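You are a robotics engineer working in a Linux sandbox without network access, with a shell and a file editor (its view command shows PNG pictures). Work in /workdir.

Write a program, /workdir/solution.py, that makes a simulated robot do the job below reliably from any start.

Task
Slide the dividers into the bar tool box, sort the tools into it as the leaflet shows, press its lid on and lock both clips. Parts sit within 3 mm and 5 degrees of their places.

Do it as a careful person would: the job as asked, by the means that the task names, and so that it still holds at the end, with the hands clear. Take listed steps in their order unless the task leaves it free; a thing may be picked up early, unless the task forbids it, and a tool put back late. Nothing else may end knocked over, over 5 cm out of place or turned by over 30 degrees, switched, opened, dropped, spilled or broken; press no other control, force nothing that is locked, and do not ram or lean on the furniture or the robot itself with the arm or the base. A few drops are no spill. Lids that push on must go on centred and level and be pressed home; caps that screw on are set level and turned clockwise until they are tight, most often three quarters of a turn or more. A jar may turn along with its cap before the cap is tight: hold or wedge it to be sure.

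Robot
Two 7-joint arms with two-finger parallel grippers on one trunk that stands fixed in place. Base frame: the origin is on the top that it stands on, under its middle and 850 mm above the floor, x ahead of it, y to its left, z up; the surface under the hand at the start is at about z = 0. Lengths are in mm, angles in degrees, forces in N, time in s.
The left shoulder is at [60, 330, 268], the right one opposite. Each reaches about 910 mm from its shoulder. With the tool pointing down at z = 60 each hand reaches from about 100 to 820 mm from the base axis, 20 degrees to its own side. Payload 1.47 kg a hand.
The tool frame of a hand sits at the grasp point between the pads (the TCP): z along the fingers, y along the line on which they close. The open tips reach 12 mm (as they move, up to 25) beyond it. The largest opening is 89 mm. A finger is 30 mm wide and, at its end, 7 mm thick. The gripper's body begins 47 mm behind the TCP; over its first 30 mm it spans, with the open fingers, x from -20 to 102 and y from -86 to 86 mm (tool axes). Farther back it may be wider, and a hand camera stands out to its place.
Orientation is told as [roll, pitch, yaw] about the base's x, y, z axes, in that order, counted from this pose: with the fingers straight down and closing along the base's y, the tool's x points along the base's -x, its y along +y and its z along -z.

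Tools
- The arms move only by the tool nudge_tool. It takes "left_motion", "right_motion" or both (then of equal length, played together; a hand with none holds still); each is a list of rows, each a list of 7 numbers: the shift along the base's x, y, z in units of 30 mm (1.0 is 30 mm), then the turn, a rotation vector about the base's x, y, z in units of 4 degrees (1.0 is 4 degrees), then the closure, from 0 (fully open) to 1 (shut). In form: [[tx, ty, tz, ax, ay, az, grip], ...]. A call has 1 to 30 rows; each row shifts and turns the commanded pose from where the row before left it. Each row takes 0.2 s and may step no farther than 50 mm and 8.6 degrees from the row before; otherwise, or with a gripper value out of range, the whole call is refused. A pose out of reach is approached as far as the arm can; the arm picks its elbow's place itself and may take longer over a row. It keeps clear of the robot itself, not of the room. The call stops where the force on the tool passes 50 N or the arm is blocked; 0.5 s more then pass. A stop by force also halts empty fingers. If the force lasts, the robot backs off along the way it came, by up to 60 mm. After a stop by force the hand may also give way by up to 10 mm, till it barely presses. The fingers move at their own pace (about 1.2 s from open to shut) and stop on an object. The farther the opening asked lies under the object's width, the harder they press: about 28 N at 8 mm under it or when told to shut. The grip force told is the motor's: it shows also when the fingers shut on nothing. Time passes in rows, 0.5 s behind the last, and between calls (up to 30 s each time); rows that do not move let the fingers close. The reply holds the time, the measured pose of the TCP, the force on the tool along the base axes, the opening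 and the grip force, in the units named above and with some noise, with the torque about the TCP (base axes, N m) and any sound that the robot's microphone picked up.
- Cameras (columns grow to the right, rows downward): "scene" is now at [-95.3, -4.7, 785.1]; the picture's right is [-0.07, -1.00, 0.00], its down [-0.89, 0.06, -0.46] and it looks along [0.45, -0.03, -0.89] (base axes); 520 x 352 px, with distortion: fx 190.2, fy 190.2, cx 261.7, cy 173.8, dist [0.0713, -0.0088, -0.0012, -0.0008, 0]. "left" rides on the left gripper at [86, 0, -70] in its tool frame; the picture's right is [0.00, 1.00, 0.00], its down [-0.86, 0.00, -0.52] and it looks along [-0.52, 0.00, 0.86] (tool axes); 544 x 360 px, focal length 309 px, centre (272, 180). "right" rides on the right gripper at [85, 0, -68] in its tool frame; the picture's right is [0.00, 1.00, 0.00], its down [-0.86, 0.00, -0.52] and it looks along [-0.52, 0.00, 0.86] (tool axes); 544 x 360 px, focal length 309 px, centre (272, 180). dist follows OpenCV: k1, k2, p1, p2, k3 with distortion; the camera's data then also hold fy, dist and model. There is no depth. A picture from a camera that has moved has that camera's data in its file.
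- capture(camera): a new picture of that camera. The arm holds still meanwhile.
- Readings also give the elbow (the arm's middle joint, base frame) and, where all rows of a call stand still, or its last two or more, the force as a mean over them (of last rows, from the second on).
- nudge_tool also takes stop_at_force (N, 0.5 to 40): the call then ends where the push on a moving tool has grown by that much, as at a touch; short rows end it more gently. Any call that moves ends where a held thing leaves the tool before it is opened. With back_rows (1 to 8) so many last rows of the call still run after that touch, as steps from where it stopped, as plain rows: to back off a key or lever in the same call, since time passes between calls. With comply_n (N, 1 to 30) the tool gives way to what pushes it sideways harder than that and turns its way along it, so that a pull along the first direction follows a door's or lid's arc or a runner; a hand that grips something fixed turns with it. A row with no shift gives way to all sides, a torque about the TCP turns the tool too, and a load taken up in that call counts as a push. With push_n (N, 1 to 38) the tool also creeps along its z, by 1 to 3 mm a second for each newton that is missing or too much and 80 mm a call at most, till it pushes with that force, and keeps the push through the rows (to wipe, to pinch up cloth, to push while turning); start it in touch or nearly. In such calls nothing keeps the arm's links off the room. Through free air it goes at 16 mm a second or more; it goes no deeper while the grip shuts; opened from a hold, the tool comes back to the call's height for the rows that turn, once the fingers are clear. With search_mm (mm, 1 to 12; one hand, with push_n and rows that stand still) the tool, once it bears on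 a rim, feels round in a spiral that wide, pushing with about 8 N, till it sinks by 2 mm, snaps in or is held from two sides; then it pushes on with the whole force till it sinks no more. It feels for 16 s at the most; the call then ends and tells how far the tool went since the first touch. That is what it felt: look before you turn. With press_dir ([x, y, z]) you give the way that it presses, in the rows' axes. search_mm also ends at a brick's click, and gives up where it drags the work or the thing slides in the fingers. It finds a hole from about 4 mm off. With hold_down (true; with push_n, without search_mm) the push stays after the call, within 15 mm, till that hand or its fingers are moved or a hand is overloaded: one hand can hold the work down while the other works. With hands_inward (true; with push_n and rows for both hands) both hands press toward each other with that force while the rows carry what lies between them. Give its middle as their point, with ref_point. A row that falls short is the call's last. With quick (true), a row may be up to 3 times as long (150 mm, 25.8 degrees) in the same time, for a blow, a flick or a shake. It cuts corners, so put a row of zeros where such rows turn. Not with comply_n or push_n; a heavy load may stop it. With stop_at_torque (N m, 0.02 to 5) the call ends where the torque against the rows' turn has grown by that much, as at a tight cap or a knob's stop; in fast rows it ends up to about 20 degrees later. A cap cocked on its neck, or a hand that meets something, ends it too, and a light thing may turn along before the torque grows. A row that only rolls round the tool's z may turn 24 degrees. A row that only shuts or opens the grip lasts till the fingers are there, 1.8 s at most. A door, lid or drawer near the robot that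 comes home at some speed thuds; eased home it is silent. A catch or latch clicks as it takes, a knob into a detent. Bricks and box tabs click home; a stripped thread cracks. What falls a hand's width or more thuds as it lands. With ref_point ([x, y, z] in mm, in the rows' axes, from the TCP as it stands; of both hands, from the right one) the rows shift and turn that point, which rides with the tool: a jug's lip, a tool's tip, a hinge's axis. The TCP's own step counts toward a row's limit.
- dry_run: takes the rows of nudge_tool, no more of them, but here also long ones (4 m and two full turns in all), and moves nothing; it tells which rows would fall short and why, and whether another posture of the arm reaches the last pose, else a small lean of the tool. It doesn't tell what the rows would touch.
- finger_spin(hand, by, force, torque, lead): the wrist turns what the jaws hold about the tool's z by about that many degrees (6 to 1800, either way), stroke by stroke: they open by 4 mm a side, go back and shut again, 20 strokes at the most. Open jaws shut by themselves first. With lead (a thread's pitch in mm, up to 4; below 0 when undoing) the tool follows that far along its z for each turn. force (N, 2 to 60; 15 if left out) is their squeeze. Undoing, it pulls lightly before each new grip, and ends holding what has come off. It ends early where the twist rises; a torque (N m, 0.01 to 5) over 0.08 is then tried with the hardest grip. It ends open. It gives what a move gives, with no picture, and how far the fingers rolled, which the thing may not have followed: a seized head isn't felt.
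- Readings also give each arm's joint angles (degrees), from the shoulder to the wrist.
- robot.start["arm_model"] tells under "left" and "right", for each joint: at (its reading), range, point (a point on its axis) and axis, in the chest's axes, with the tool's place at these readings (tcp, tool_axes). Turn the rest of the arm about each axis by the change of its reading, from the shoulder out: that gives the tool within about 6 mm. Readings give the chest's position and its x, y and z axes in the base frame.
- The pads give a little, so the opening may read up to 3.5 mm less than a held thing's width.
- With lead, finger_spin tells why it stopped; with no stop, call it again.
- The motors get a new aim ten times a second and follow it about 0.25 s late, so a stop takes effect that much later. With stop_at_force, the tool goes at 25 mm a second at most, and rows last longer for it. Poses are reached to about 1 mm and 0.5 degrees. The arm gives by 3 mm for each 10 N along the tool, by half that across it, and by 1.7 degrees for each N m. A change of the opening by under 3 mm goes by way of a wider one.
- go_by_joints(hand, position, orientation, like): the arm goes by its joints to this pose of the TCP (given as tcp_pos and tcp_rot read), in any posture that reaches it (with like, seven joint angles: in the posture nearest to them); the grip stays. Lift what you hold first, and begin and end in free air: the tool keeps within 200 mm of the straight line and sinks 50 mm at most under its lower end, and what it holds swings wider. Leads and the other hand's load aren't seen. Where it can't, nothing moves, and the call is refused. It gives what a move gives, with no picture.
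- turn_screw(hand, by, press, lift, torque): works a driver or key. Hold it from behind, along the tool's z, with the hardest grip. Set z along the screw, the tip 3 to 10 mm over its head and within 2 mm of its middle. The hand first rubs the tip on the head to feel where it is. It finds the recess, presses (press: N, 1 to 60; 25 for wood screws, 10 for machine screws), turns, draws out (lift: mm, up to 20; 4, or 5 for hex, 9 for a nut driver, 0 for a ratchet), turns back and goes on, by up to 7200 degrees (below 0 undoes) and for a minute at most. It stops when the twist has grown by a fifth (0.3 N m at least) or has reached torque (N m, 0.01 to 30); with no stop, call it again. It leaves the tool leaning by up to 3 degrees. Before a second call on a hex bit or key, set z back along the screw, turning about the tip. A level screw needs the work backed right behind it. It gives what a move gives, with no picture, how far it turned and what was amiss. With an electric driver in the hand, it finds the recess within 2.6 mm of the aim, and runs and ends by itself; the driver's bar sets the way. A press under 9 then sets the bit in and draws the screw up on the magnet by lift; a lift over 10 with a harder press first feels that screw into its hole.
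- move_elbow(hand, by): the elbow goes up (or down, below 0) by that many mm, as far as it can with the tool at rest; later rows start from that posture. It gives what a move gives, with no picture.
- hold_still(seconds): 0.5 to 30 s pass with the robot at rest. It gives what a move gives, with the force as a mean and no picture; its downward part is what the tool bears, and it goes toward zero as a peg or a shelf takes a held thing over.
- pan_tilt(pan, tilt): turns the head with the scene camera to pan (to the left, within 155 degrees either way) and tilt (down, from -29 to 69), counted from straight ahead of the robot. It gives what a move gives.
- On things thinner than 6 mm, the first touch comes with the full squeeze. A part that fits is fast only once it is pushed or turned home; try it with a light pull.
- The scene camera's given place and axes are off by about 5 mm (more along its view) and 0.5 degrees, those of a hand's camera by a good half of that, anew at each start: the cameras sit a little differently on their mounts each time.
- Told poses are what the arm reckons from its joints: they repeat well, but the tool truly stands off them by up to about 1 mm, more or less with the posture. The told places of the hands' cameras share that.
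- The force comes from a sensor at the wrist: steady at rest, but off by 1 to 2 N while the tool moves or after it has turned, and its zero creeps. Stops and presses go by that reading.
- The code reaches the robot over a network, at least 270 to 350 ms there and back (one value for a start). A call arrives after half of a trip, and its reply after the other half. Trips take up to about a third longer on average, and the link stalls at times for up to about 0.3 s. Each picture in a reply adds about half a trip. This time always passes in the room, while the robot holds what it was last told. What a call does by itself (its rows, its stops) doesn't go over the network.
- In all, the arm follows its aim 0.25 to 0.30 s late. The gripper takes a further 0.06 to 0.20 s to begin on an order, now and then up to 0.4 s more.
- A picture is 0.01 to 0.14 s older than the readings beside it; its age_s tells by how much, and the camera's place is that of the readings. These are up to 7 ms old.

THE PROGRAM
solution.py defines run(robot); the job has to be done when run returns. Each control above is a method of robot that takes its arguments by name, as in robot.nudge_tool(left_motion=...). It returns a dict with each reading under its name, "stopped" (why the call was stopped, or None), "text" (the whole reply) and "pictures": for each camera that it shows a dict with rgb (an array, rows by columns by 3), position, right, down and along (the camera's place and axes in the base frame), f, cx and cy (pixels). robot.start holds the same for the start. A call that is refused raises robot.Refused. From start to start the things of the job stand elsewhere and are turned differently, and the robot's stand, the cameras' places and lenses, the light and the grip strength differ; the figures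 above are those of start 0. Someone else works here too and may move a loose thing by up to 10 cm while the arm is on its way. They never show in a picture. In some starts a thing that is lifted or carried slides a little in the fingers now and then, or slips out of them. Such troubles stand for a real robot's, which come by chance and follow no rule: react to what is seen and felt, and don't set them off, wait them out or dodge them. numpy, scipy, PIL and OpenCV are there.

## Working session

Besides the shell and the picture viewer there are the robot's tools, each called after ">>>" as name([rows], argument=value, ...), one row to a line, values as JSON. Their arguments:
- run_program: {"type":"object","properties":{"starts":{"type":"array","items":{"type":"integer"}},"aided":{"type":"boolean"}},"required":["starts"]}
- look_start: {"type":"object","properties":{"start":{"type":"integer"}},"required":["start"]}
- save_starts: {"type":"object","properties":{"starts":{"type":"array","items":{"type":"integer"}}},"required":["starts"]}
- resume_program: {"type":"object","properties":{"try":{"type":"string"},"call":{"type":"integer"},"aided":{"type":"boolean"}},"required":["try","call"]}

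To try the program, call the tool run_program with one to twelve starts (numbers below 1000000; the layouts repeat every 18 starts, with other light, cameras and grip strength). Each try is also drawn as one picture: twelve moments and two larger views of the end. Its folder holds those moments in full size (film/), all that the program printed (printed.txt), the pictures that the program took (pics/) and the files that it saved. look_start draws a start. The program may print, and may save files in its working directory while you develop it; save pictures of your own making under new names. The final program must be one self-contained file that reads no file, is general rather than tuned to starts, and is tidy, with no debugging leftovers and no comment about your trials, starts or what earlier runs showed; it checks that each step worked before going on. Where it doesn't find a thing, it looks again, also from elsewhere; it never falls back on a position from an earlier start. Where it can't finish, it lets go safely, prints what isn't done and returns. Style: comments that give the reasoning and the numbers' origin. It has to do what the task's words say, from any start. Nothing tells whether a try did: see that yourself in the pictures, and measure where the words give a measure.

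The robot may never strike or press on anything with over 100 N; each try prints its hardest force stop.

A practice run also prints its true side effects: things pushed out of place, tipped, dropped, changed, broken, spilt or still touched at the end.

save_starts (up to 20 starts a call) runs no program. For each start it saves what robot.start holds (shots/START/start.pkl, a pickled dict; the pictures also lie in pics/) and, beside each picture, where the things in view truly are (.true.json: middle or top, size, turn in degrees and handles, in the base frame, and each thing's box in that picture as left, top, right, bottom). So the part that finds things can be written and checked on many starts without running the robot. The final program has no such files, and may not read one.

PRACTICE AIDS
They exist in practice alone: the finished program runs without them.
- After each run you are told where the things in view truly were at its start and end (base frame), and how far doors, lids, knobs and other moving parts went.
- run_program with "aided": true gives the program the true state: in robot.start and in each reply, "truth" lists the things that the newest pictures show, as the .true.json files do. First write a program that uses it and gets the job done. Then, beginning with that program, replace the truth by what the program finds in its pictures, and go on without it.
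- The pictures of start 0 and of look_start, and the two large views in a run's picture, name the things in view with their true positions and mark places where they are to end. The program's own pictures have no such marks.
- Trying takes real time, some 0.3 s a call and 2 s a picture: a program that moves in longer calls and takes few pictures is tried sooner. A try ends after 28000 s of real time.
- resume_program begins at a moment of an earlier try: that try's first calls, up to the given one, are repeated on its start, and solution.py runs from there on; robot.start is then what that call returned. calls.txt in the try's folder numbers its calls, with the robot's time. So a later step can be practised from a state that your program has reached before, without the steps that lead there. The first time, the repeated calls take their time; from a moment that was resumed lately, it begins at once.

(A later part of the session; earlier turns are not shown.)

```bash
cd /workdir/dev; cat a1.py
```

```text
FLOOR, RIM, CARRY = 4.0, 86.0, 120.0
HALF_TURN = pose(yaw=180)

def pinch(at, width, yaw=0.0, pitch=0.0, inset=0.0):
    return tool_pose(at, yaw, pitch) @ pose([0, 0, inset - tip_reach(width)])

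class Thing:
    spins = (0, 180); squeeze = 0; round = False; placed = False; ignore = (); slack = 6
    def __init__(s, name, frame): s.name, s.pose = name, frame
    def corners(s): return np.array(list(itertools.product((-1, 1), repeat=3))) * s.half
    def balls(s):
        r = min(max(min(s.half), 6), 27); ax = [np.linspace(r - h, h - r, int(np.ceil((h - r) / 20)) + 1) if h > r else [0] for h in s.half]
        return np.array([(*p, r) for p in itertools.product(*ax)])
    def blocks(s):
        top = apply(s.pose, s.corners())[:, 2].max()
        if s.round: return [block(*s.pose[:2, 3], top, radius=s.half[0])]
        return [block(*s.pose[:2, 3], top, *s.half[:2], yaw=heading(s.pose[:, 0]))]
    def places(s, place, grasp): return [place, place @ HALF_TURN]
    def put(s, job, arm, tool, P):
        arm.steer(tool(at_height(P, RIM + 10 + s.half[2])))
        arm.steer(tool(raised(P, -3)), step=5, stop_at_force=3)
    def after(s, job, arm, place): pass

class Divider(Thing):
    width, opening = 3, 18
    def __init__(s, name, frame, size): super().__init__(name, frame); s.half = np.array([size / 2, 1.5, 27.5])
    def grasps(s): return [(abs(p) / 15 + (z > 8), pinch([x, 0, z], 3, 0, p)) for z in (7.5, 15) for p in (0, 20, -20) for x in ((23, -23) if s.half[0] == 64 else (0,))]
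    def put(s, job, arm, tool, P):
        e = -1 if P[:2, 0].sum() > 0 else 1
        c = np.array([e * s.half[0], 0, -27.5]); tilt = 3 * e * (s.half[0] > 100)
        at = lambda off, z, t=0: tool(P @ pose(c + [e * off, 0, z - FLOOR], pitch=t) @ pose(-c))
        z = 79 if tilt else 70
        arm.steer(at(-3, 96, tilt))
        if not arm.steer(at(-3, z, tilt), step=5, stop_at_force=3): raise Trouble('rim')
        arm.steer(at(1.2, z, tilt), step=2)
        arm.move(at(1.2, z), at(.4, 50), at(.2, FLOOR - 4), step=5, stop_at_force=6)

class Charger(Thing):
    half = np.array([20, 12, 29.]); width, opening = 24, 44
    def grasps(s): return [(abs(p) / 15, pinch([0, 0, 3], 24, 0, p, 7)) for p in (0, 15, -15, 30, -30)]
    def places(s, place, grasp): return [P for P in (place, place @ HALF_TURN) if (P @ grasp)[0, 2] < .01]

class Roll(Thing):
    half = np.array([29, 29, 20.]); width, opening = 16.7, 28; spins = range(0, 360, 20); round = True; slack = 5
    def grasps(s): return [(0, pinch([20.7, 0, 4], 17, y)) for y in (90, -90)]
    def places(s, place, grasp): return [shifted(place, [-7, 0, 0])]
    def after(s, job, arm, place):
        arm.grip(0); f = lambda du, z: pose(apply(job.box @ place, [du, 0, z + tip_reach(5)]), arm.aim[:3, :3])
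        arm.steer(f(-6, 45))
        if not arm.steer(f(-6, 12), step=5, stop_at_force=3): raise Trouble('hole')
        arm.grip(10); arm.steer(f(0.5, 12), step=2); arm.grip(3); arm.move(raised(arm.aim, 90))

class Cup(Thing):
    half = np.array([26.3, 26.3, 24.]); width, opening, squeeze = 51.5, 72, 45; spins = range(0, 360, 20); round = True; slack = 10
    def grasps(s): return [(abs(p) / 15, pinch([0, 0, 20], 52, 0, p, 8)) for p in (0, 15, -15, 30, -30)]

class Whisk(Thing):
    half = np.array([27, 27, 52.5]); width, opening = 53.2, 76; spins = range(0, 360, 20); round = True; slack = 4
    def grasps(s): return [(abs(abs(p) - 60) / 20, pinch([0, 0, 36], 54, 0, p, 5)) for p in (60, -60, 45, -45)]
    def places(s, place, grasp):
        return [pose([78, -77.5, FLOOR], roll=12) @ pose([0, 52.5, 27], roll=-90) @ pose(yaw=90 * np.sign(grasp[0, 2]))]
    def put(s, job, arm, tool, P):
        arm.steer(tool(shifted(P, [0, 3, 92])))
        arm.steer(tool(shifted(P, [0, 3, 25])), step=5, stop_at_force=3)
        arm.steer(tool(raised(P, -3)), step=5, stop_at_force=3)
    def after(s, job, arm, place):
        arm.closure = 1 - 44 / 89
        g = min((job.box @ pinch([81, -25, 44], 44, y) for y in (90, -90)), key=lambda g: length(difference(g, arm.aim)[1]))
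        arm.move(raised(g, 70)); arm.steer(raised(g, 20)); arm.steer(g, step=2, stop_at_force=5); arm.move(raised(arm.aim, 90))

class Straws(Thing):
    half = np.array([100, 10, 9.]); width, opening = 19.8, 27; slack = 4; ignore = ('white straws', 'black straws', 'lid')
    def grasps(s): return [(p / 20, pinch([84 - p / 3, 0, -6 + 15 * np.sin(np.radians(p))], 20, 0, p) @ pose(yaw=y)) for p in (0, 20) for y in (0, 180)]
    def places(s, place, grasp):
        al, slide = (28.5, 5) if 'white' in s.name else (19.5, 1)
        return [place @ pose(yaw=y) @ pose([slide - 100, .7, -9] if y == 0 else [slide - 100, -.7, -9], pitch=-al) @ pose([100, 0, 9]) for y in (0, 180)]
    def put(s, job, arm, tool, P):
        dv = -4 if 'white' in s.name else 0
        arm.steer(tool(shifted(P, [0, dv, 92])))
        arm.steer(tool(shifted(P, [0, dv, 5])), step=5, stop_at_force=2) and arm.steer(tool(raised(P, 4)), step=2) and arm.move(raised(arm.aim, -8), step=2, stop_at_force=1.5)

class Lid(Thing):
    half = np.array([127, 97, 18.]); width, opening = 14, 40; slack = 16
    def grasps(s): return [(0, pinch([0, 0, 2], 14))]
    def blocks(s): return blocks_in(s.pose, [(0, 0, -5, 127, 97), (0, 0, 18, 48, 7)])
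    def put(s, job, arm, tool, P):
        arm.steer(tool(raised(P, 18))); arm.steer(tool(raised(P, -8)), step=3, stop_at_force=15)

class Job:
    def __init__(s, robot):
        s.robot = robot; s.room = Room(); s.arms = L, R = Arm(robot, 'left', s.room), Arm(robot, 'right', s.room); L.other, R.other = R, L
    def set_box(s, frame):
        s.box = frame; s.room.groups['box'] = blocks_in(frame, [(0, 0, 87, 127, 97), (0, 0, 60, 154, 45), (0, 0, 74, 135, 52)])
    def hover(s, tool, thing, hold):
        return raised(tool, CARRY - apply(tool @ hold, thing.corners())[:, 2].min())
    def best(s, arm, thing, hold, tools, width, ignore):
        if not tools: return np.inf, None, None
        paths = np.array([np.linspace(s.hover(t, thing, hold), t, 4) for t in tools]); gaps = arm.hand_gap(paths, width, ignore).min(1)
        out = (np.inf, None, None)
        for i in np.argsort(-gaps):
            c = max(45 - gaps[i], 0) / 12
            if gaps[i] < 2 or c >= out[0]: break
            cost, q = arm.plan(paths[i][[0, -1]])
            if cost + c < out[0]: out = (cost + c, i, q)
        return out
    def choose(s, thing, place, arms):
        out = (np.inf,)
        for pen, grasp in thing.grasps():
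            for arm in arms:
                if pen >= out[0]: continue
                hold = inverse(grasp); picks = [thing.pose @ pose(yaw=y) @ grasp for y in thing.spins]; P = thing.places(place, grasp)
                c2, j, _ = s.best(arm, thing, hold, [s.box @ p @ grasp for p in P], thing.width, ('box', thing.name))
                if pen + c2 >= out[0]: continue
                c1, i, q = s.best(arm, thing, hold, picks, thing.opening, (thing.name,) + thing.ignore)
                if pen + c1 + c2 < out[0]: out = (pen + c1 + c2, arm, hold, thing.spins[i], q, P[j], (pen, c1, c2))
        if len(out) == 1: raise NoWay('no grasp for ' + thing.name)
        print('CHOOSE', thing.name, out[1].name, np.round(out[-1], 1), out[4].round())
        return out[1:-1]
    def transfer(s, thing, place):
        for k in range(4):
            arm, hold, spin, q, P = s.choose(thing, place, s.arms); arm.other.park()
            pick = lambda: thing.pose @ pose(yaw=spin) @ inverse(hold)
            if arm.width < 60: arm.grip(70)
            g = pick(); arm.travel(s.hover(g, thing, hold), q)
            s.see(thing, arm)
            if length(difference(g, pick())[0]) > 6: print('MOVED at hover', thing.name, difference(g, pick())); continue
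            g = pick(); arm.closure = 1 - thing.opening / 89; arm.steer(raised(g, 42)); s.see(thing, arm)
            if length(difference(g, pick())[0]) > 4: print('MOVED low', thing.name, difference(g, pick())); arm.move(s.hover(g, thing, hold)); continue
            arm.steer(g, step=5, stop_at_force=4); arm.grip(thing.squeeze)
            if abs(arm.width - thing.width) > 2.5: raise Trouble(f'missed {thing.name}')
            break
        hold = inverse(arm.pose) @ thing.pose @ pose(yaw=spin); hold[1, 3] = round(inverse(g)[1, :3] @ thing.pose[:3, 3] + inverse(g)[1, 3], 1)
        SPY.watch = (thing, arm, hold)
        del s.room.groups[thing.name]; arm.load = place_balls(hold, thing.balls()); s.shot(arm, 'grip', thing)
        arm.move(raised(arm.aim, 14), step=7); arm.move(s.hover(arm.aim, thing, hold)); s.shot(arm, 'lifted', thing)
        tool = lambda P: s.box @ P @ inverse(hold)
        def held():
            if abs(arm.width - thing.width) > 2.4: raise Lost(thing.name)
        held(); h = s.hover(tool(P), thing, hold); arm.travel(h, arm.plan([h, tool(P)])[1]); held()
        s.see_box(arm, 'over', thing)
        thing.put(s, arm, tool, P); held(); print('PUT', thing.name, 'off', difference(tool(P), arm.pose)[0]); s.shot(arm, 'down', thing)
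        SPY.watch = None; arm.grip(thing.width + thing.slack); arm.load = None; arm.move(at_height(arm.aim, max(150, arm.aim[2, 3] + 50)))
        thing.after(s, arm, place); s.inspect(arm, thing)
    def look(s, arm, target, dist, tilt=0, az=0, spins=range(0, 360, 30)):
        out = []
        for y in spins:
            C = pose(target, rot(2, az) @ rot(1, -tilt) @ rot(2, y - az) @ np.diag([1, -1, -1.])) @ pose([0, 0, -dist])
            t = np.radians(31.13); M = pose([86, 0, -70], np.array([[0, 1, 0], [-np.cos(t), 0, -np.sin(t)], [-np.sin(t), 0, np.cos(t)]]).T)
            g = C @ inverse(M)
            if arm.hand_gap(g, 89) > 25:
                c, q = arm.plan([g])
                if np.isfinite(c): out.append((c + abs(q - arm.joints).max() / 100, q, g))
        if not out: raise NoWay('look')
        c, q, g = min(out, key=lambda p: p[0]); arm.travel(g, q)
    def inspect(s, arm, thing):
        arm.grip(89); y = heading(s.box[:, 0]); s.look(arm, apply(s.box, [0, 0, 50]), 270, spins=(y, y + 180)); s.see_box(arm, 'inspect', thing)
    def clip(s, end):
        E = s.box @ pose(yaw=end); out = (np.inf,)
        for arm in s.arms:
            for y in (0, 180):
                g = E @ pinch([-25, 0, 99], 14, y); c0, q0 = arm.other.plan([raised(g, 60), g])
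                if not np.isfinite(c0): continue
                Q = arm.other.postures(g); q1 = Q[length(Q - q0).argmin()]
                for p, side, flip in itertools.product((40, 30, 20), (0, 25, -25), (0, 180)):
                    w = 56 if side == 0 else 0
                    f = lambda u, z, p=p, side=side, flip=flip, w=w: E @ pose([u, -np.sign(side) * 30, z], roll=side) @ tool_pose([0, 0, 0], 0, p) @ pose([-15, 0, -tip_reach(w)], yaw=flip)
                    path = np.array([f(160, 135), f(160, 40), f(131, 90)]); gap = arm.hand_gap(path, w, ('box',)).min()
                    c = c0 + (40 - p) / 15 + abs(side) / 15 + max(45 - gap, 0) / 10
                    if gap < 5 or c > out[0]: continue
                    c1, q = arm.plan(path, q1)
                    if c + c1 < out[0]: out = (c + c1, arm, g, q0, f, q, w, (p, side, flip, gap, c0, c1))
        if len(out) == 1: raise NoWay('clip')
        _, arm, g, q0, f, q, w, info = out; H = arm.other; print('CLIP', end, arm.name, np.round(info, 1))
        if DRY: return
        arm.park(); H.grip(36); H.travel(raised(g, 60), q0); H.steer(raised(g, 25)); H.steer(g, step=5, stop_at_force=5); H.grip(0); H.move(raised(H.aim, -6), step=2)
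        try:
            arm.grip(w); arm.travel(f(160, 135), q); arm.steer(f(160, 38)); arm.steer(f(147.5, 38), step=5); s.shot(arm, 'clip', None); arm.heard = ''
            P = [(147.5, 48)] + [(130.5 + 23.3 * np.sin(np.radians(a)), 70 + 23.3 * np.cos(np.radians(a))) for a in (125, 105, 85, 65, 45)] + [(140, 89.5), (128, 89)]
            arm.move(*[f(*p) for p in P], step=4, stop_at_force=18); print('CLIPHEARD', arm.heard); arm.move(f(145, 95), step=5); s.shot(arm, 'clipped', None); arm.move(f(160, 135)); arm.park()
        finally:
            H.move(raised(H.aim, 6), step=2); H.grip(36); H.move(raised(H.aim, 60))
        s.inspect(H, None)
    def steps(s):
        T = s.things
        return [(T['long divider'], pose([0, 41.5, 31.5])), (T['cross divider0'], pose([-40.5, -25, 31.5], yaw=90)), (T['cross divider1'], pose([40.5, -25, 31.5], yaw=90)),
                (T['short divider'], pose([-81, -25, 31.5])), (T['spare charger'], pose([-81, 8.25, 33])), (T['sticker roll'], pose([-81, -58.25, 24]))] + \
               [(T[f'small measuring cup{i}'], pose([0, -25, 28 + 14 * i])) for i in range(3)] + \
               [(T['cased whisk'], pose([81, -25, 31], roll=-90)), (T['white straws'], pose([0, 79.3, 13])), (T['black straws'], pose([0, 58.7, 13])), (T['lid'], pose([0, 0, 97]))]
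    # truth
    def know(s, truth):
        T = s.things = {}; lf = None
        for t in sorted(truth, key=lambda t: t['centre'][1]):
            n = t['name']; F = pose(t['centre'], yaw=t.get('yaw', 0)); k = n
            if n in ('cross divider', 'small measuring cup'): k = n + str(sum(x.startswith(n) for x in T))
            if 'divider' in n: F[2, 3] = 33.6; T[k] = Divider(k, F, t['size'][0])
            elif n == 'straw bundle': k = 'black straws' if 'white straws' in T else 'white straws'; T[k] = Straws(k, F)
            elif n == 'tool box lid': k = 'lid'; T[k] = Lid(k, F)
            elif n == 'bar tool box': s.set_box(at_height(F, 0)); continue
            elif n == 'tool box leaflet': lf = t['centre']; continue
            elif n in ('spare charger', 'sticker roll', 'small measuring cup', 'cased whisk'): T[k] = dict(sp=Charger, st=Roll, sm=Cup, ca=Whisk)[n[:2]](k, F)
            else: continue
            T[k].true = n; s.room.groups[k] = T[k].blocks()
        x, y = T['long divider'].pose[:2, 3]; lx, ly = lf[:2] if lf else (x + 290, y - 400)
        s.room.groups['back'] = [block(x + 271, y + 117, 309, radius=100), block(x + 170, y + 155, 280, radius=30), block(x + 395, y - 25, 290, radius=90), block(x + 290, y - 40, 260, radius=25)] + [block(lx - 96 + .51 * z + 100, ly, z + 30, 100, 210) for z in range(0, 260, 30)]
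    def shot(s, arm, tag, thing):
        o = s.robot.capture(camera=arm.name); p = dict(o['pictures'][arm.name]); rgb = p.pop('rgb')
        SHOTS.append(dict(p, png=cv2.imencode('.png', rgb)[1], tag=tag, hand=arm.name, pose=arm.pose, w=arm.width, q=arm.joints, truth=o['truth'], thing=thing and thing.name, call=SPY.n))
        return o['truth']
    def see(s, thing, arm):
        others = [t.pose[:3, 3] for t in s.things.values() if t is not thing and t.true == thing.true] + [apply(s.box, [0, -25, 40]), apply(s.box, [0, 79, 13]), apply(s.box, [-40, -25, 32])]
        for get in (lambda: s.shot(arm, 'see', thing), lambda: s.robot.capture(camera='scene')['truth'], lambda: arm.park() or s.robot.capture(camera='scene')['truth']):
            C = [t for t in get() if t['name'] == thing.true and length(np.array(others) - t['centre']).min() > 20]
            if C: break
        else: raise Trouble('not seen ' + thing.name)
        t = min(C, key=lambda t: length(thing.pose[:3, 3] - t['centre']))
        if t['tilt'] > 10: raise Trouble(f'tilted {t}')
        thing.pose = pose(t['centre'], yaw=0 if thing.round else t['yaw']) if not thing.round else pose(t['centre'], thing.pose[:3, :3]); s.room.groups[thing.name] = thing.blocks()
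    def see_box(s, arm, tag, thing):
        T = s.shot(arm, tag, thing)
        for t in T:
            if t['name'] == 'bar tool box':
                F = pose([*t['centre'][:2], 0], yaw=t['yaw'])
                if length(F[:3, 3] - s.box[:3, 3]) > 3: print('BOXMOVED', tag, F[:3, 3] - s.box[:3, 3])
                s.set_box(F)
        if tag == 'inspect': print('RESULT', [(t['name'], apply(inverse(s.box), t['centre']).round().tolist(), t.get('tilt'), t.get('now')) for t in T if (t['name'] == thing.true if thing else 'clip' in t['name'])])

SHOTS = []; DRY = False
def finish(): pickle.dump(SHOTS, open('shots.pkl', 'wb'))
def run(robot):
    job = Job(robot); T = {}
    for a in job.arms: a.park()
    for t in robot.start['truth'] + robot.capture(camera='scene')['truth']: T[t['name'], tuple(t['centre'])] = t
    print('START', [(t['name'], t['centre'], t.get('yaw')) for t in T.values() if 'leaf' in t['name'] or 'tray' in t['name'] or 'pitch' in t['name']]); pickle.dump(list(T.values()), open('truth.pkl', 'wb'))
    job.know(T.values()); job.inspect(job.arms[0], None)
    for thing, place in job.steps():
        try: job.transfer(thing, place)
        except Trouble as e:
            print('TROUBLE', thing.name, repr(e)); SPY.watch = None
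            for a in job.arms:
                if abs(a.joints - PARKED).max() > 10:
                    a.grip(a.width + 6); a.load = None; a.move(at_height(a.aim, 220)); job.shot(a, 'trouble', thing); a.park()
            print('NOW', [(t['centre'], t['yaw'], t['tilt']) for t in robot.capture(camera='scene')['truth'] if t['name'] == thing.true])
    for end in (0, 180):
        try: job.clip(end)
        except Trouble as e: print('TROUBLE clip', repr(e))
```

```bash
cd /workdir/dev; cat x11.py dbg.py
```

```text
def clip_path(pitch, bite=1.2):
    out = []
    for angle in (149.5, 135, 120, 105, 90, 75, 60, 45, 30, 15, -6):
        lip, heel = apply(pose([130.5, 0, 70], pitch=angle), [[-12, 0, 24.5], [0.5, 0, 23]])
        z = min(lip[2] - 9, 88) if angle > 25 else 88
        out.append((max(p[0] - max(p[2] - z, 0) * np.tan(np.radians(pitch)) for p in (lip, heel)) - bite, z))
    return out
def run(robot):
    job = Job(robot); L, R = job.arms
    for a in job.arms: a.closure = 1 - a.width / 89
    def state():
        T = robot.capture(camera='scene')['truth'] + robot.capture(camera=arm.name)['truth']
        print('STATE', {t['name'][:5]: t.get('now') or (t['centre'], t['yaw']) for t in T if 'clip' in t['name'] or 'bar' in t['name']})
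    for a in job.arms: a.park()
    t = [t for t in robot.capture(camera='scene')['truth'] if t['name'] == 'bar tool box'][0]; job.set_box(pose([*t['centre'][:2], 0], yaw=t['yaw']))
    for end, arm, p in ((0, R, 0), (180, L, 15)):
        E = job.box @ pose(yaw=end); H = arm.other
        g = min((E @ pinch([-80, 32, 90], 0, y) for y in (90, -90)), key=lambda g: H.plan([g])[0])
        H.grip(0); H.travel(raised(g, 60)); H.steer(raised(g, 12)); H.move(raised(g, -12), step=3, stop_at_force=4); H.move(raised(H.aim, -7), step=2)
        f = lambda u, z: E @ tool_pose([u, 32, z], 0, p) @ pose([-15, 0, -tip_reach(0)], yaw=180)
        arm.grip(0); arm.travel(f(162, 135)); P = clip_path(p); print(np.round(P, 1).tolist())
        arm.steer(f(160, P[0][1])); arm.steer(f(*P[0]), step=3)
        for k in (1, 4, 7): arm.move(*[f(*q) for q in P[k:k + 3]], step=4, stop_at_force=18); state()
        arm.move(f(*P[-1]), step=3, stop_at_force=18); state(); arm.move(f(145, 95), step=5); arm.move(f(160, 135)); arm.park()
        H.move(raised(H.aim, 8), step=2); H.move(raised(H.aim, 60)); H.park(); state()
def finish(): pass

# ---- development wrapper
import sys, time, pickle, traceback
class Spy:
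    def __init__(s, robot):
        s._r = robot; s.start = robot.start; s.Refused = robot.Refused; s.truth = {}; s.n = 0; s.watch = None; s.tag = ''; s.last = robot.start; s.shots = open('shots.pks', 'wb')
        s.log = open('log.txt', 'w'); s.note(robot.start)
    def note(s, o):
        s.now = o.get('truth') or getattr(s, 'now', [])
    def __getattr__(s, name):
        f = getattr(s._r, name)
        def call(**k):
            try: o = f(**k)
            except s.Refused as e:
                print('   REFUSED', name, e, k if name == 'go_by_joints' else '', file=s.log, flush=True); raise
            s.n += 1; s.note(o)
            if 'time_s' in o: s.last = o
            if name == 'capture':
                c = k['camera']; p = dict(o['pictures'][c]); im = p.pop('rgb'); p.update(png=cv2.imencode('.png', im)[1], tag=s.tag, hand=c, truth=o.get('truth'), call=s.n)
                if c != 'scene': p.update(pose=tool_pose(s.last[c + '_tcp_pos'], *s.last[c + '_tcp_rot'][::-1]), w=s.last[c + '_width'])
                pickle.dump(p, s.shots); s.shots.flush()
            h = k.get('hand') or ('left' if 'left_motion' in k else 'right' if 'right_motion' in k else getattr(s, 'h', 'left')); s.h = h
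            extra = [l for l in o['text'].split('\n') if not l.startswith(('time_s', 'left_', 'right_', 'chest', 'head', 'taken', 'left joints allow', 'right joints allow'))]
            opt = {a: b for a, b in k.items() if a not in ('hand', 'left_motion', 'right_motion', 'position', 'orientation', 'like')}
            t = f'   #{s.n} {name[:5]} {h[0]} {opt or ""}'
            if h + '_motion' in k: t += ' d=' + str((np.sum(k[h + '_motion'], 0)[:3] * 30).round(1).tolist())
            if 'time_s' in o: t += f" t={o['time_s']} {o[h+'_tcp_pos']} {o[h+'_tcp_rot']} F{o[h+'_ft_force']} T{o[h+'_wrist_torque']} w={o[h+'_width']}/{o[h+'_finger_force']}"
            if name == 'go_by_joints': t += ' q' + str(np.round(o[h + '_joint angles']).astype(int).tolist())
            if s.watch:
                th, arm, hold = s.watch; P = arm.pose
                if 'time_s' in o: r = o[arm.name + '_tcp_rot']; P = tool_pose(o[arm.name + '_tcp_pos'], *r[::-1])
                C = [(apply(inverse(P), x['centre']) - hold[:3, 3], x) for x in s.now if x['name'] == th.true]
                if C: d, x = min(C, key=lambda c: length(c[0])); t += f" INHAND{d.round().astype(int).tolist()} tilt {x['tilt']}/{angle_between((P @ hold)[:3, 2], UP):.0f}"
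            extra = [l.replace('the force on the tool changed by as much as was asked', 'FORCE').split('; the commanded')[0] for l in extra]
            print(t.replace(', ', ','), *extra, file=s.log, flush=True)
            return o
        return call
_run = run
def run(robot):
    np.set_printoptions(precision=1, suppress=True, linewidth=200)
    spy = Spy(robot); out = sys.stdout; sys.stdout = spy.log; t0 = time.time()
    globals()['SPY'] = spy
    try: _run(spy)
    except Exception:
        traceback.print_exc(file=spy.log); print('CRASH', traceback.format_exc()[-300:], file=out)
    finally:
        if 'finish' in globals(): finish()
        print('real', round(time.time() - t0), 'cpu', round(time.process_time())); spy.log.flush(); sys.stdout = out
```

>>> resume_program(try="runs/017_start2", call=324, aided=true)

```text
start 2: the program ran to its end; ended at 649 s after 65 calls; force stops 0; side effects: none; picture: runs/021_start2/film.png
truly, at the start (base frame, mm): bar tool box middle [310.0, -167.0, 43.0], turned -84.0 degrees; long divider middle [357.0, 286.0, 34.0], turned 1.0 degrees; cross divider middle [432.0, 247.0, 34.0], turned 1.0 degrees; cross divider middle [282.0, 245.0, 34.0], turned 1.0 degrees; short divider middle [262.0, 205.0, 34.0], turned 1.0 degrees; sticker roll middle [146.0, 170.0, 20.0], turned -56.0 degrees; spare charger middle [101.0, -58.0, 29.0], turned -84.0 degrees; cased whisk middle [377.0, 183.0, 59.0], turned 7.0 degrees; straw bundle middle [326.0, -348.0, 15.0], turned -1.0 degrees; straw bundle middle [312.0, -385.0, 15.0], turned -1.0 degrees; small measuring cup middle [273.0, 53.0, 30.0], turned 41.0 degrees; small measuring cup middle [477.0, 52.0, 30.0], turned -110.0 degrees; small measuring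 cup middle [507.0, -116.0, 24.0], turned 1.0 degrees; tool box lid middle [316.0, -505.0, 24.0], turned -1.0 degrees; tool box leaflet middle [681.0, -99.0, 133.0], turned -92.0 degrees; left lid clip middle [295.0, -29.0, 58.0], turned to 149.5 degrees (shut 0.0, open 150.0)
truly, at the end (base frame, mm): bar tool box middle [314.0, -166.0, 43.0], turned -84.0 degrees; long divider middle [355.0, -162.0, 32.0], turned 96.0 degrees; cross divider middle [293.0, -208.0, 32.0], turned 6.0 degrees; cross divider middle [285.0, -129.0, 32.0], turned 6.0 degrees; short divider middle [280.0, -89.0, 32.0], turned -84.0 degrees; sticker roll middle [248.0, -91.0, 24.0], turned -125.0 degrees; spare charger middle [314.0, -83.0, 33.0], turned -84.0 degrees; cased whisk middle [297.0, -258.0, 31.0], turned -84.0 degrees; straw bundle middle [374.0, -163.0, 13.0], turned 96.0 degrees; straw bundle middle [394.0, -161.0, 13.0], turned 96.0 degrees; small measuring cup middle [289.0, -168.0, 56.0], turned -144.0 degrees; small measuring cup middle [290.0, -168.0, 42.0], turned -163.0 degrees; small measuring cup middle [290.0, -168.0, 28.0], turned -24.0 degrees; tool box lid middle [314.0, -166.0, 97.0], turned 96.0 degrees; right tool tray middle [317.0, -469.0, 5.0], turned -91.0 degrees; water pitcher lid middle [616.0, 388.0, 288.0], turned -111.0 degrees
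truly, parts that move: left lid clip turns from 0 (shut) to 150 (open) degrees: 149.5 at the start, 149.5 to 150 on the way, 150 at the end; right lid clip turns from 0 (shut) to 150 (open) degrees: 149.5 at the start, 149.5 to 150 on the way, 150 at the end; middle bench drawer slides from 0 (shut) to 340 (open) mm: 0 at the start, 0 to 0 on the way, 0 at the end
```

```bash
cd /workdir/runs/021_start2; cut -c1-260 log.txt | tail -80; cat printed.txt | tail
```

```text
   #1 go_by r  t=553.8 [281.8,-445.9,424.6] [0.3,13.2,-116.5] F[0.7,-0.2,0.7] T[0.01,0.13,0.02] w=88.8/0.1 q[39,-61,-33,117,-21,107,-52]
   #2 go_by r  t=556.5 [231.2,-533.5,408.5] [0.1,0.0,129.8] F[1.5,-0.3,-0.3] T[0.05,0.2,-0.01] w=88.8/0.0 q[-49,-38,0,120,0,98,1]
   #3 captu r {'camera': 'scene'}
   #4 nudge l  d=[0.0,0.0,0.0] t=559.3 [230.7,533.1,408.7] [0.1,-0.1,-129.8] F[-3.8,0.6,1.5] T[-0.11,-0.58,-0.01] w=0.0/22.2
   #5 go_by l  t=562.2 [461.6,307.2,314.9] [0.5,0.0,-151.9] F[-4.0,0.6,1.6] T[-0.11,-0.61,0.0] w=0.0/22.3 q[4,-15,-1,118,0,76,31]
   #6 go_by l  t=565.1 [334.3,-82.3,174.7] [0.0,0.0,-173.9] F[-4.1,0.5,1.7] T[-0.09,-0.63,-0.01] w=0.0/22.2 q[56,8,0,116,0,56,63]
   #7 nudge l  d=[0.2,0.2,-48.0] t=566.3 [335.1,-81.6,126.8] [-0.1,0.0,-173.9] F[-4.3,0.3,2.0] T[-0.05,-0.66,-0.01] w=0.0/22.4
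   #8 nudge l {'stop_at_force': 4} d=[-0.2,-0.2,-24.0] t=568.4 [334.5,-82.0,114.4] [-0.1,0.0,-173.9] F[-0.1,0.4,0.8] T[0.01,0.03,0.0] w=0.0/22.1 stopped in row 6 (left hand): FORCE
   #9 nudge l  d=[0.0,0.0,-7.0] t=570.0 [335.4,-82.5,114.3] [0.1,0.0,-174.0] F[-3.1,4.9,12.9] T[0.11,0.12,-0.06] w=0.0/21.8
   #10 nudge r  d=[0.0,0.0,0.0] t=572.3 [230.9,-533.2,408.9] [0.1,0.1,129.9] F[1.3,-0.2,-0.1] T[0.04,0.19,-0.01] w=0.0/22.6
   #11 go_by r  t=575.0 [361.4,-337.4,159.9] [0.0,-0.1,95.8] F[0.3,0.2,-0.2] T[-0.04,0.03,-0.01] w=0.0/22.7 q[-4,-29,2,156,1,53,82]
[[152.1, 46.0], [155.1, 52.2], [156.5, 59.1], [156.1, 66.3], [153.8, 73.0], [151.6, 78.9], [149.5, 83.6], [145.9, 86.8], [141.2, 88.0], [135.7, 88.0], [127.4, 88.0]]
   #12 nudge r  d=[-0.3,1.7,-89.3] t=576.4 [361.1,-336.2,70.9] [0.2,-0.2,96.3] F[0.7,0.3,-0.1] T[-0.04,0.1,-0.01] w=0.0/22.6
   #13 nudge r  d=[-0.8,8.4,-0.3] t=577.9 [360.8,-328.9,70.6] [-0.3,0.6,95.7] F[1.6,-4.7,-0.2] T[-0.13,0.01,-0.02] w=0.0/22.3
   #14 nudge r {'stop_at_force': 18} d=[0.5,-4.2,20.8] t=580.0 [360.5,-331.5,91.0] [-0.1,0.0,96.2] F[0.1,0.1,0.2] T[0.0,0.02,0.0] w=0.0/22.6
   #15 captu r {'camera': 'scene'}
   #16 captu r {'camera': 'right'}
STATE {'bar t': ([312.0, -167.0, 43.0], -84.0), 'right': 150.0, 'left ': 150.0}
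   #17 nudge r {'stop_at_force': 18} d=[-0.7,6.6,17.4] t=583.0 [359.8,-325.1,108.6] [-0.1,0.0,96.2] F[-0.4,-0.3,0.0] T[0.03,-0.06,0.0] w=0.0/22.7
   #18 captu r {'camera': 'scene'}
   #19 captu r {'camera': 'right'}
STATE {'bar t': ([312.0, -167.0, 43.0], -84.0), 'right': 150.0, 'left ': 150.0}
   #20 nudge r {'stop_at_force': 18} d=[-1.4,13.7,4.4] t=586.0 [358.7,-311.2,113.3] [0.0,0.0,96.2] F[0.1,0.1,0.2] T[-0.01,0.02,0.01] w=0.0/22.9
   #21 captu r {'camera': 'scene'}
   #22 captu r {'camera': 'right'}
STATE {'bar t': ([312.0, -167.0, 43.0], -84.0), 'right': 150.0, 'left ': 150.0}
   #23 nudge r {'stop_at_force': 18} d=[-0.9,8.3,0.0] t=588.4 [358.0,-304.7,113.5] [-0.1,0.2,96.0] F[1.3,-7.2,-0.2] T[-0.11,0.0,-0.03] w=0.0/22.0
   #24 captu r {'camera': 'scene'}
   #25 captu r {'camera': 'right'}
STATE {'bar t': ([312.0, -167.0, 43.0], -84.0), 'right': 150.0, 'left ': 150.0}
   #26 nudge r  d=[1.8,-17.5,7.0] t=591.0 [359.8,-320.8,120.4] [-0.1,-0.1,96.1] F[-0.3,-0.2,-0.4] T[0.03,-0.03,0.0] w=0.0/23.1
   #27 nudge r  d=[1.6,-14.9,40.0] t=592.3 [361.3,-336.2,160.0] [-0.1,0.0,96.2] F[0.4,-0.3,-0.2] T[0.04,0.06,0.0] w=0.0/23.0
   #28 go_by r  t=594.9 [230.5,-533.3,408.5] [0.0,0.0,130.1] F[1.5,0.2,-0.2] T[-0.01,0.23,0.0] w=0.0/22.5 q[-49,-38,-1,120,0,98,0]
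   #29 nudge l  d=[0.0,0.0,8.0] t=596.8 [334.9,-81.8,115.2] [-0.1,0.0,-173.9] F[-0.5,-0.1,-0.3] T[0.0,-0.07,0.0] w=0.0/22.7
   #30 nudge l  d=[0.0,0.0,60.0] t=598.3 [334.8,-81.6,175.4] [0.0,0.1,-173.9] F[-0.2,-0.1,-0.2] T[0.01,-0.02,0.0] w=0.0/22.4
   #31 go_by l  t=601.2 [461.7,307.5,315.2] [-0.4,0.1,-151.7] F[-0.1,0.0,-0.4] T[0.0,-0.01,0.0] w=0.0/22.5 q[3,-15,1,118,0,77,32]
   #32 go_by l  t=604.0 [230.4,532.8,408.2] [0.0,0.0,-130.2] F[0.2,-0.3,-0.6] T[0.04,0.02,0.0] w=0.0/22.8 q[-49,-38,-1,120,0,98,0]
   #33 captu l {'camera': 'scene'}
   #34 captu l {'camera': 'right'}
STATE {'bar t': ([312.0, -167.0, 43.0], -84.0)}
   #35 nudge r  d=[0.0,0.0,0.0] t=606.0 [230.8,-533.0,408.4] [0.0,0.0,130.1] F[0.9,-0.4,-0.2] T[0.05,0.13,-0.01] w=0.0/22.8
   #36 go_by r  t=608.5 [287.4,-247.6,174.7] [-0.1,0.1,-173.9] F[1.9,0.1,0.2] T[0.0,0.26,0.0] w=0.0/22.9 q[20,-46,0,163,0,63,14]
   #37 nudge r  d=[0.1,-0.3,-48.0] t=609.7 [288.3,-248.1,127.1] [0.0,0.0,-173.9] F[1.5,-0.3,0.1] T[0.04,0.22,-0.01] w=0.0/22.3
   #38 nudge r {'stop_at_force': 4} d=[-0.1,0.3,-24.0] t=611.8 [288.2,-248.1,114.7] [0.0,0.1,-173.9] F[0.0,-0.5,0.6] T[0.06,0.0,0.02] w=0.0/22.0 stopped in row 6 (right hand): FORCE
   #39 nudge r  d=[0.0,0.0,-7.0] t=613.5 [289.0,-247.8,114.5] [-0.1,0.1,-173.8] F[-5.7,-1.7,16.2] T[-0.01,0.21,0.06] w=0.0/21.7
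   #40 nudge l  d=[0.0,0.0,0.0] t=614.5 [230.4,532.8,408.2] [0.0,0.0,-130.2] F[0.2,-0.3,-0.5] T[0.04,0.02,-0.01] w=0.0/22.9
   #41 go_by l  t=616.9 [412.1,288.1,280.5] [7.7,-3.8,-110.1] F[0.7,-0.4,-0.1] T[0.05,0.1,-0.01] w=0.0/22.5 q[2,-29,2,138,7,66,70]
   #42 go_by l  t=619.3 [259.4,13.3,154.8] [0.1,-15.0,-84.1] F[1.0,-0.5,-0.9] T[0.04,0.16,-0.05] w=0.0/22.5 q[50,-21,5,155,16,34,139]
[[149.7, 46.0], [152.7, 52.2], [154.1, 59.1], [153.7, 66.3], [152.3, 73.0], [151.6, 78.9], [149.5, 83.6], [145.9, 86.8], [140.8, 88.0], [134.6, 88.0], [126.1, 88.0]]
   #43 nudge l  d=[0.9,-1.8,-88.9] t=620.9 [260.6,11.6,65.5] [0.0,-15.0,-84.1] F[1.0,-0.2,-1.0] T[-0.01,0.14,-0.05] w=0.0/22.7
   #44 nudge l  d=[0.7,-10.3,0.4] t=622.6 [261.5,1.0,66.3] [0.0,-15.0,-84.1] F[1.0,-0.5,-0.8] T[0.04,0.15,-0.04] w=0.0/23.1
   #45 nudge l {'stop_at_force': 18} d=[-0.7,3.8,19.7] t=624.6 [261.2,5.3,86.5] [0.0,-15.1,-84.1] F[0.2,-0.1,0.1] T[0.02,0.02,-0.01] w=0.0/23.3
   #46 captu l {'camera': 'scene'}
   #47 captu l {'camera': 'left'}
STATE {'bar t': ([313.0, -167.0, 43.0], -84.0), 'left ': 150.0, 'right': 150.0}
   #48 nudge l {'stop_at_force': 18} d=[0.4,-4.2,17.4] t=627.6 [261.5,1.2,103.4] [0.0,-15.1,-84.1] F[-0.1,0.1,-0.1] T[-0.01,-0.03,0.0] w=0.0/22.5
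   #49 captu l {'camera': 'scene'}
   #50 captu l {'camera': 'left'}
STATE {'bar t': ([314.0, -166.0, 43.0], -84.0), 'left ': 150.0, 'right': 150.0}
   #51 nudge l {'stop_at_force': 18} d=[1.5,-14.7,4.4] t=630.7 [262.7,-14.2,108.0] [0.0,-15.0,-84.1] F[0.1,0.2,0.1] T[-0.02,0.02,0.01] w=0.0/23.0
   #52 captu l {'camera': 'scene'}
   #53 captu l {'camera': 'left'}
STATE {'bar t': ([314.0, -166.0, 43.0], -84.0), 'left ': 150.0, 'right': 150.0}
   #54 nudge l {'stop_at_force': 18} d=[0.9,-8.5,0.0] t=633.1 [264.0,-22.6,108.3] [0.0,-15.0,-84.1] F[0.0,0.1,0.0] T[-0.03,0.0,0.0] w=0.0/22.8
   #55 captu l {'camera': 'scene'}
   #56 captu l {'camera': 'left'}
STATE {'bar t': ([314.0, -166.0, 43.0], -84.0), 'left ': 150.0, 'right': 150.0}
   #57 nudge l  d=[-2.0,18.8,7.0] t=635.9 [261.2,-3.1,114.8] [0.0,-15.0,-84.1] F[0.0,0.3,-0.1] T[-0.04,0.01,-0.01] w=0.0/22.9
   #58 nudge l  d=[-1.6,14.9,40.0] t=637.2 [260.0,12.4,155.4] [0.1,-15.1,-84.1] F[0.1,-0.1,0.2] T[0.01,0.02,-0.02] w=0.0/22.4
   #59 go_by l  t=639.9 [413.0,288.3,281.1] [8.0,-4.2,-110.3] F[-0.4,0.0,0.3] T[0.0,-0.07,0.0] w=0.0/23.1 q[0,-29,2,137,8,66,69]
   #60 go_by l  t=642.4 [230.1,533.3,408.5] [0.2,-0.1,-129.8] F[-0.6,0.1,0.6] T[-0.03,-0.12,0.0] w=0.0/22.5 q[-49,-38,-1,120,0,98,0]
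   #61 nudge r  d=[0.0,0.0,8.0] t=644.2 [287.4,-248.3,114.9] [0.0,0.0,-173.9] F[-0.7,-0.4,-0.1] T[0.05,-0.11,0.01] w=0.0/23.0
   #62 nudge r  d=[0.0,0.0,60.0] t=645.5 [288.1,-247.8,175.7] [-0.1,0.3,-173.9] F[-0.2,0.2,-0.3] T[-0.02,-0.04,0.0] w=0.0/22.5
   #63 go_by r  t=647.9 [230.7,-533.3,408.9] [0.0,0.0,130.0] F[-0.7,-0.4,-0.4] T[0.06,-0.1,0.0] w=0.0/22.6 q[-49,-38,-1,120,0,98,1]
   #64 captu r {'camera': 'scene'}
   #65 captu r {'camera': 'left'}
STATE {'bar t': ([314.0, -166.0, 43.0], -84.0)}
real 301 cpu 1
```

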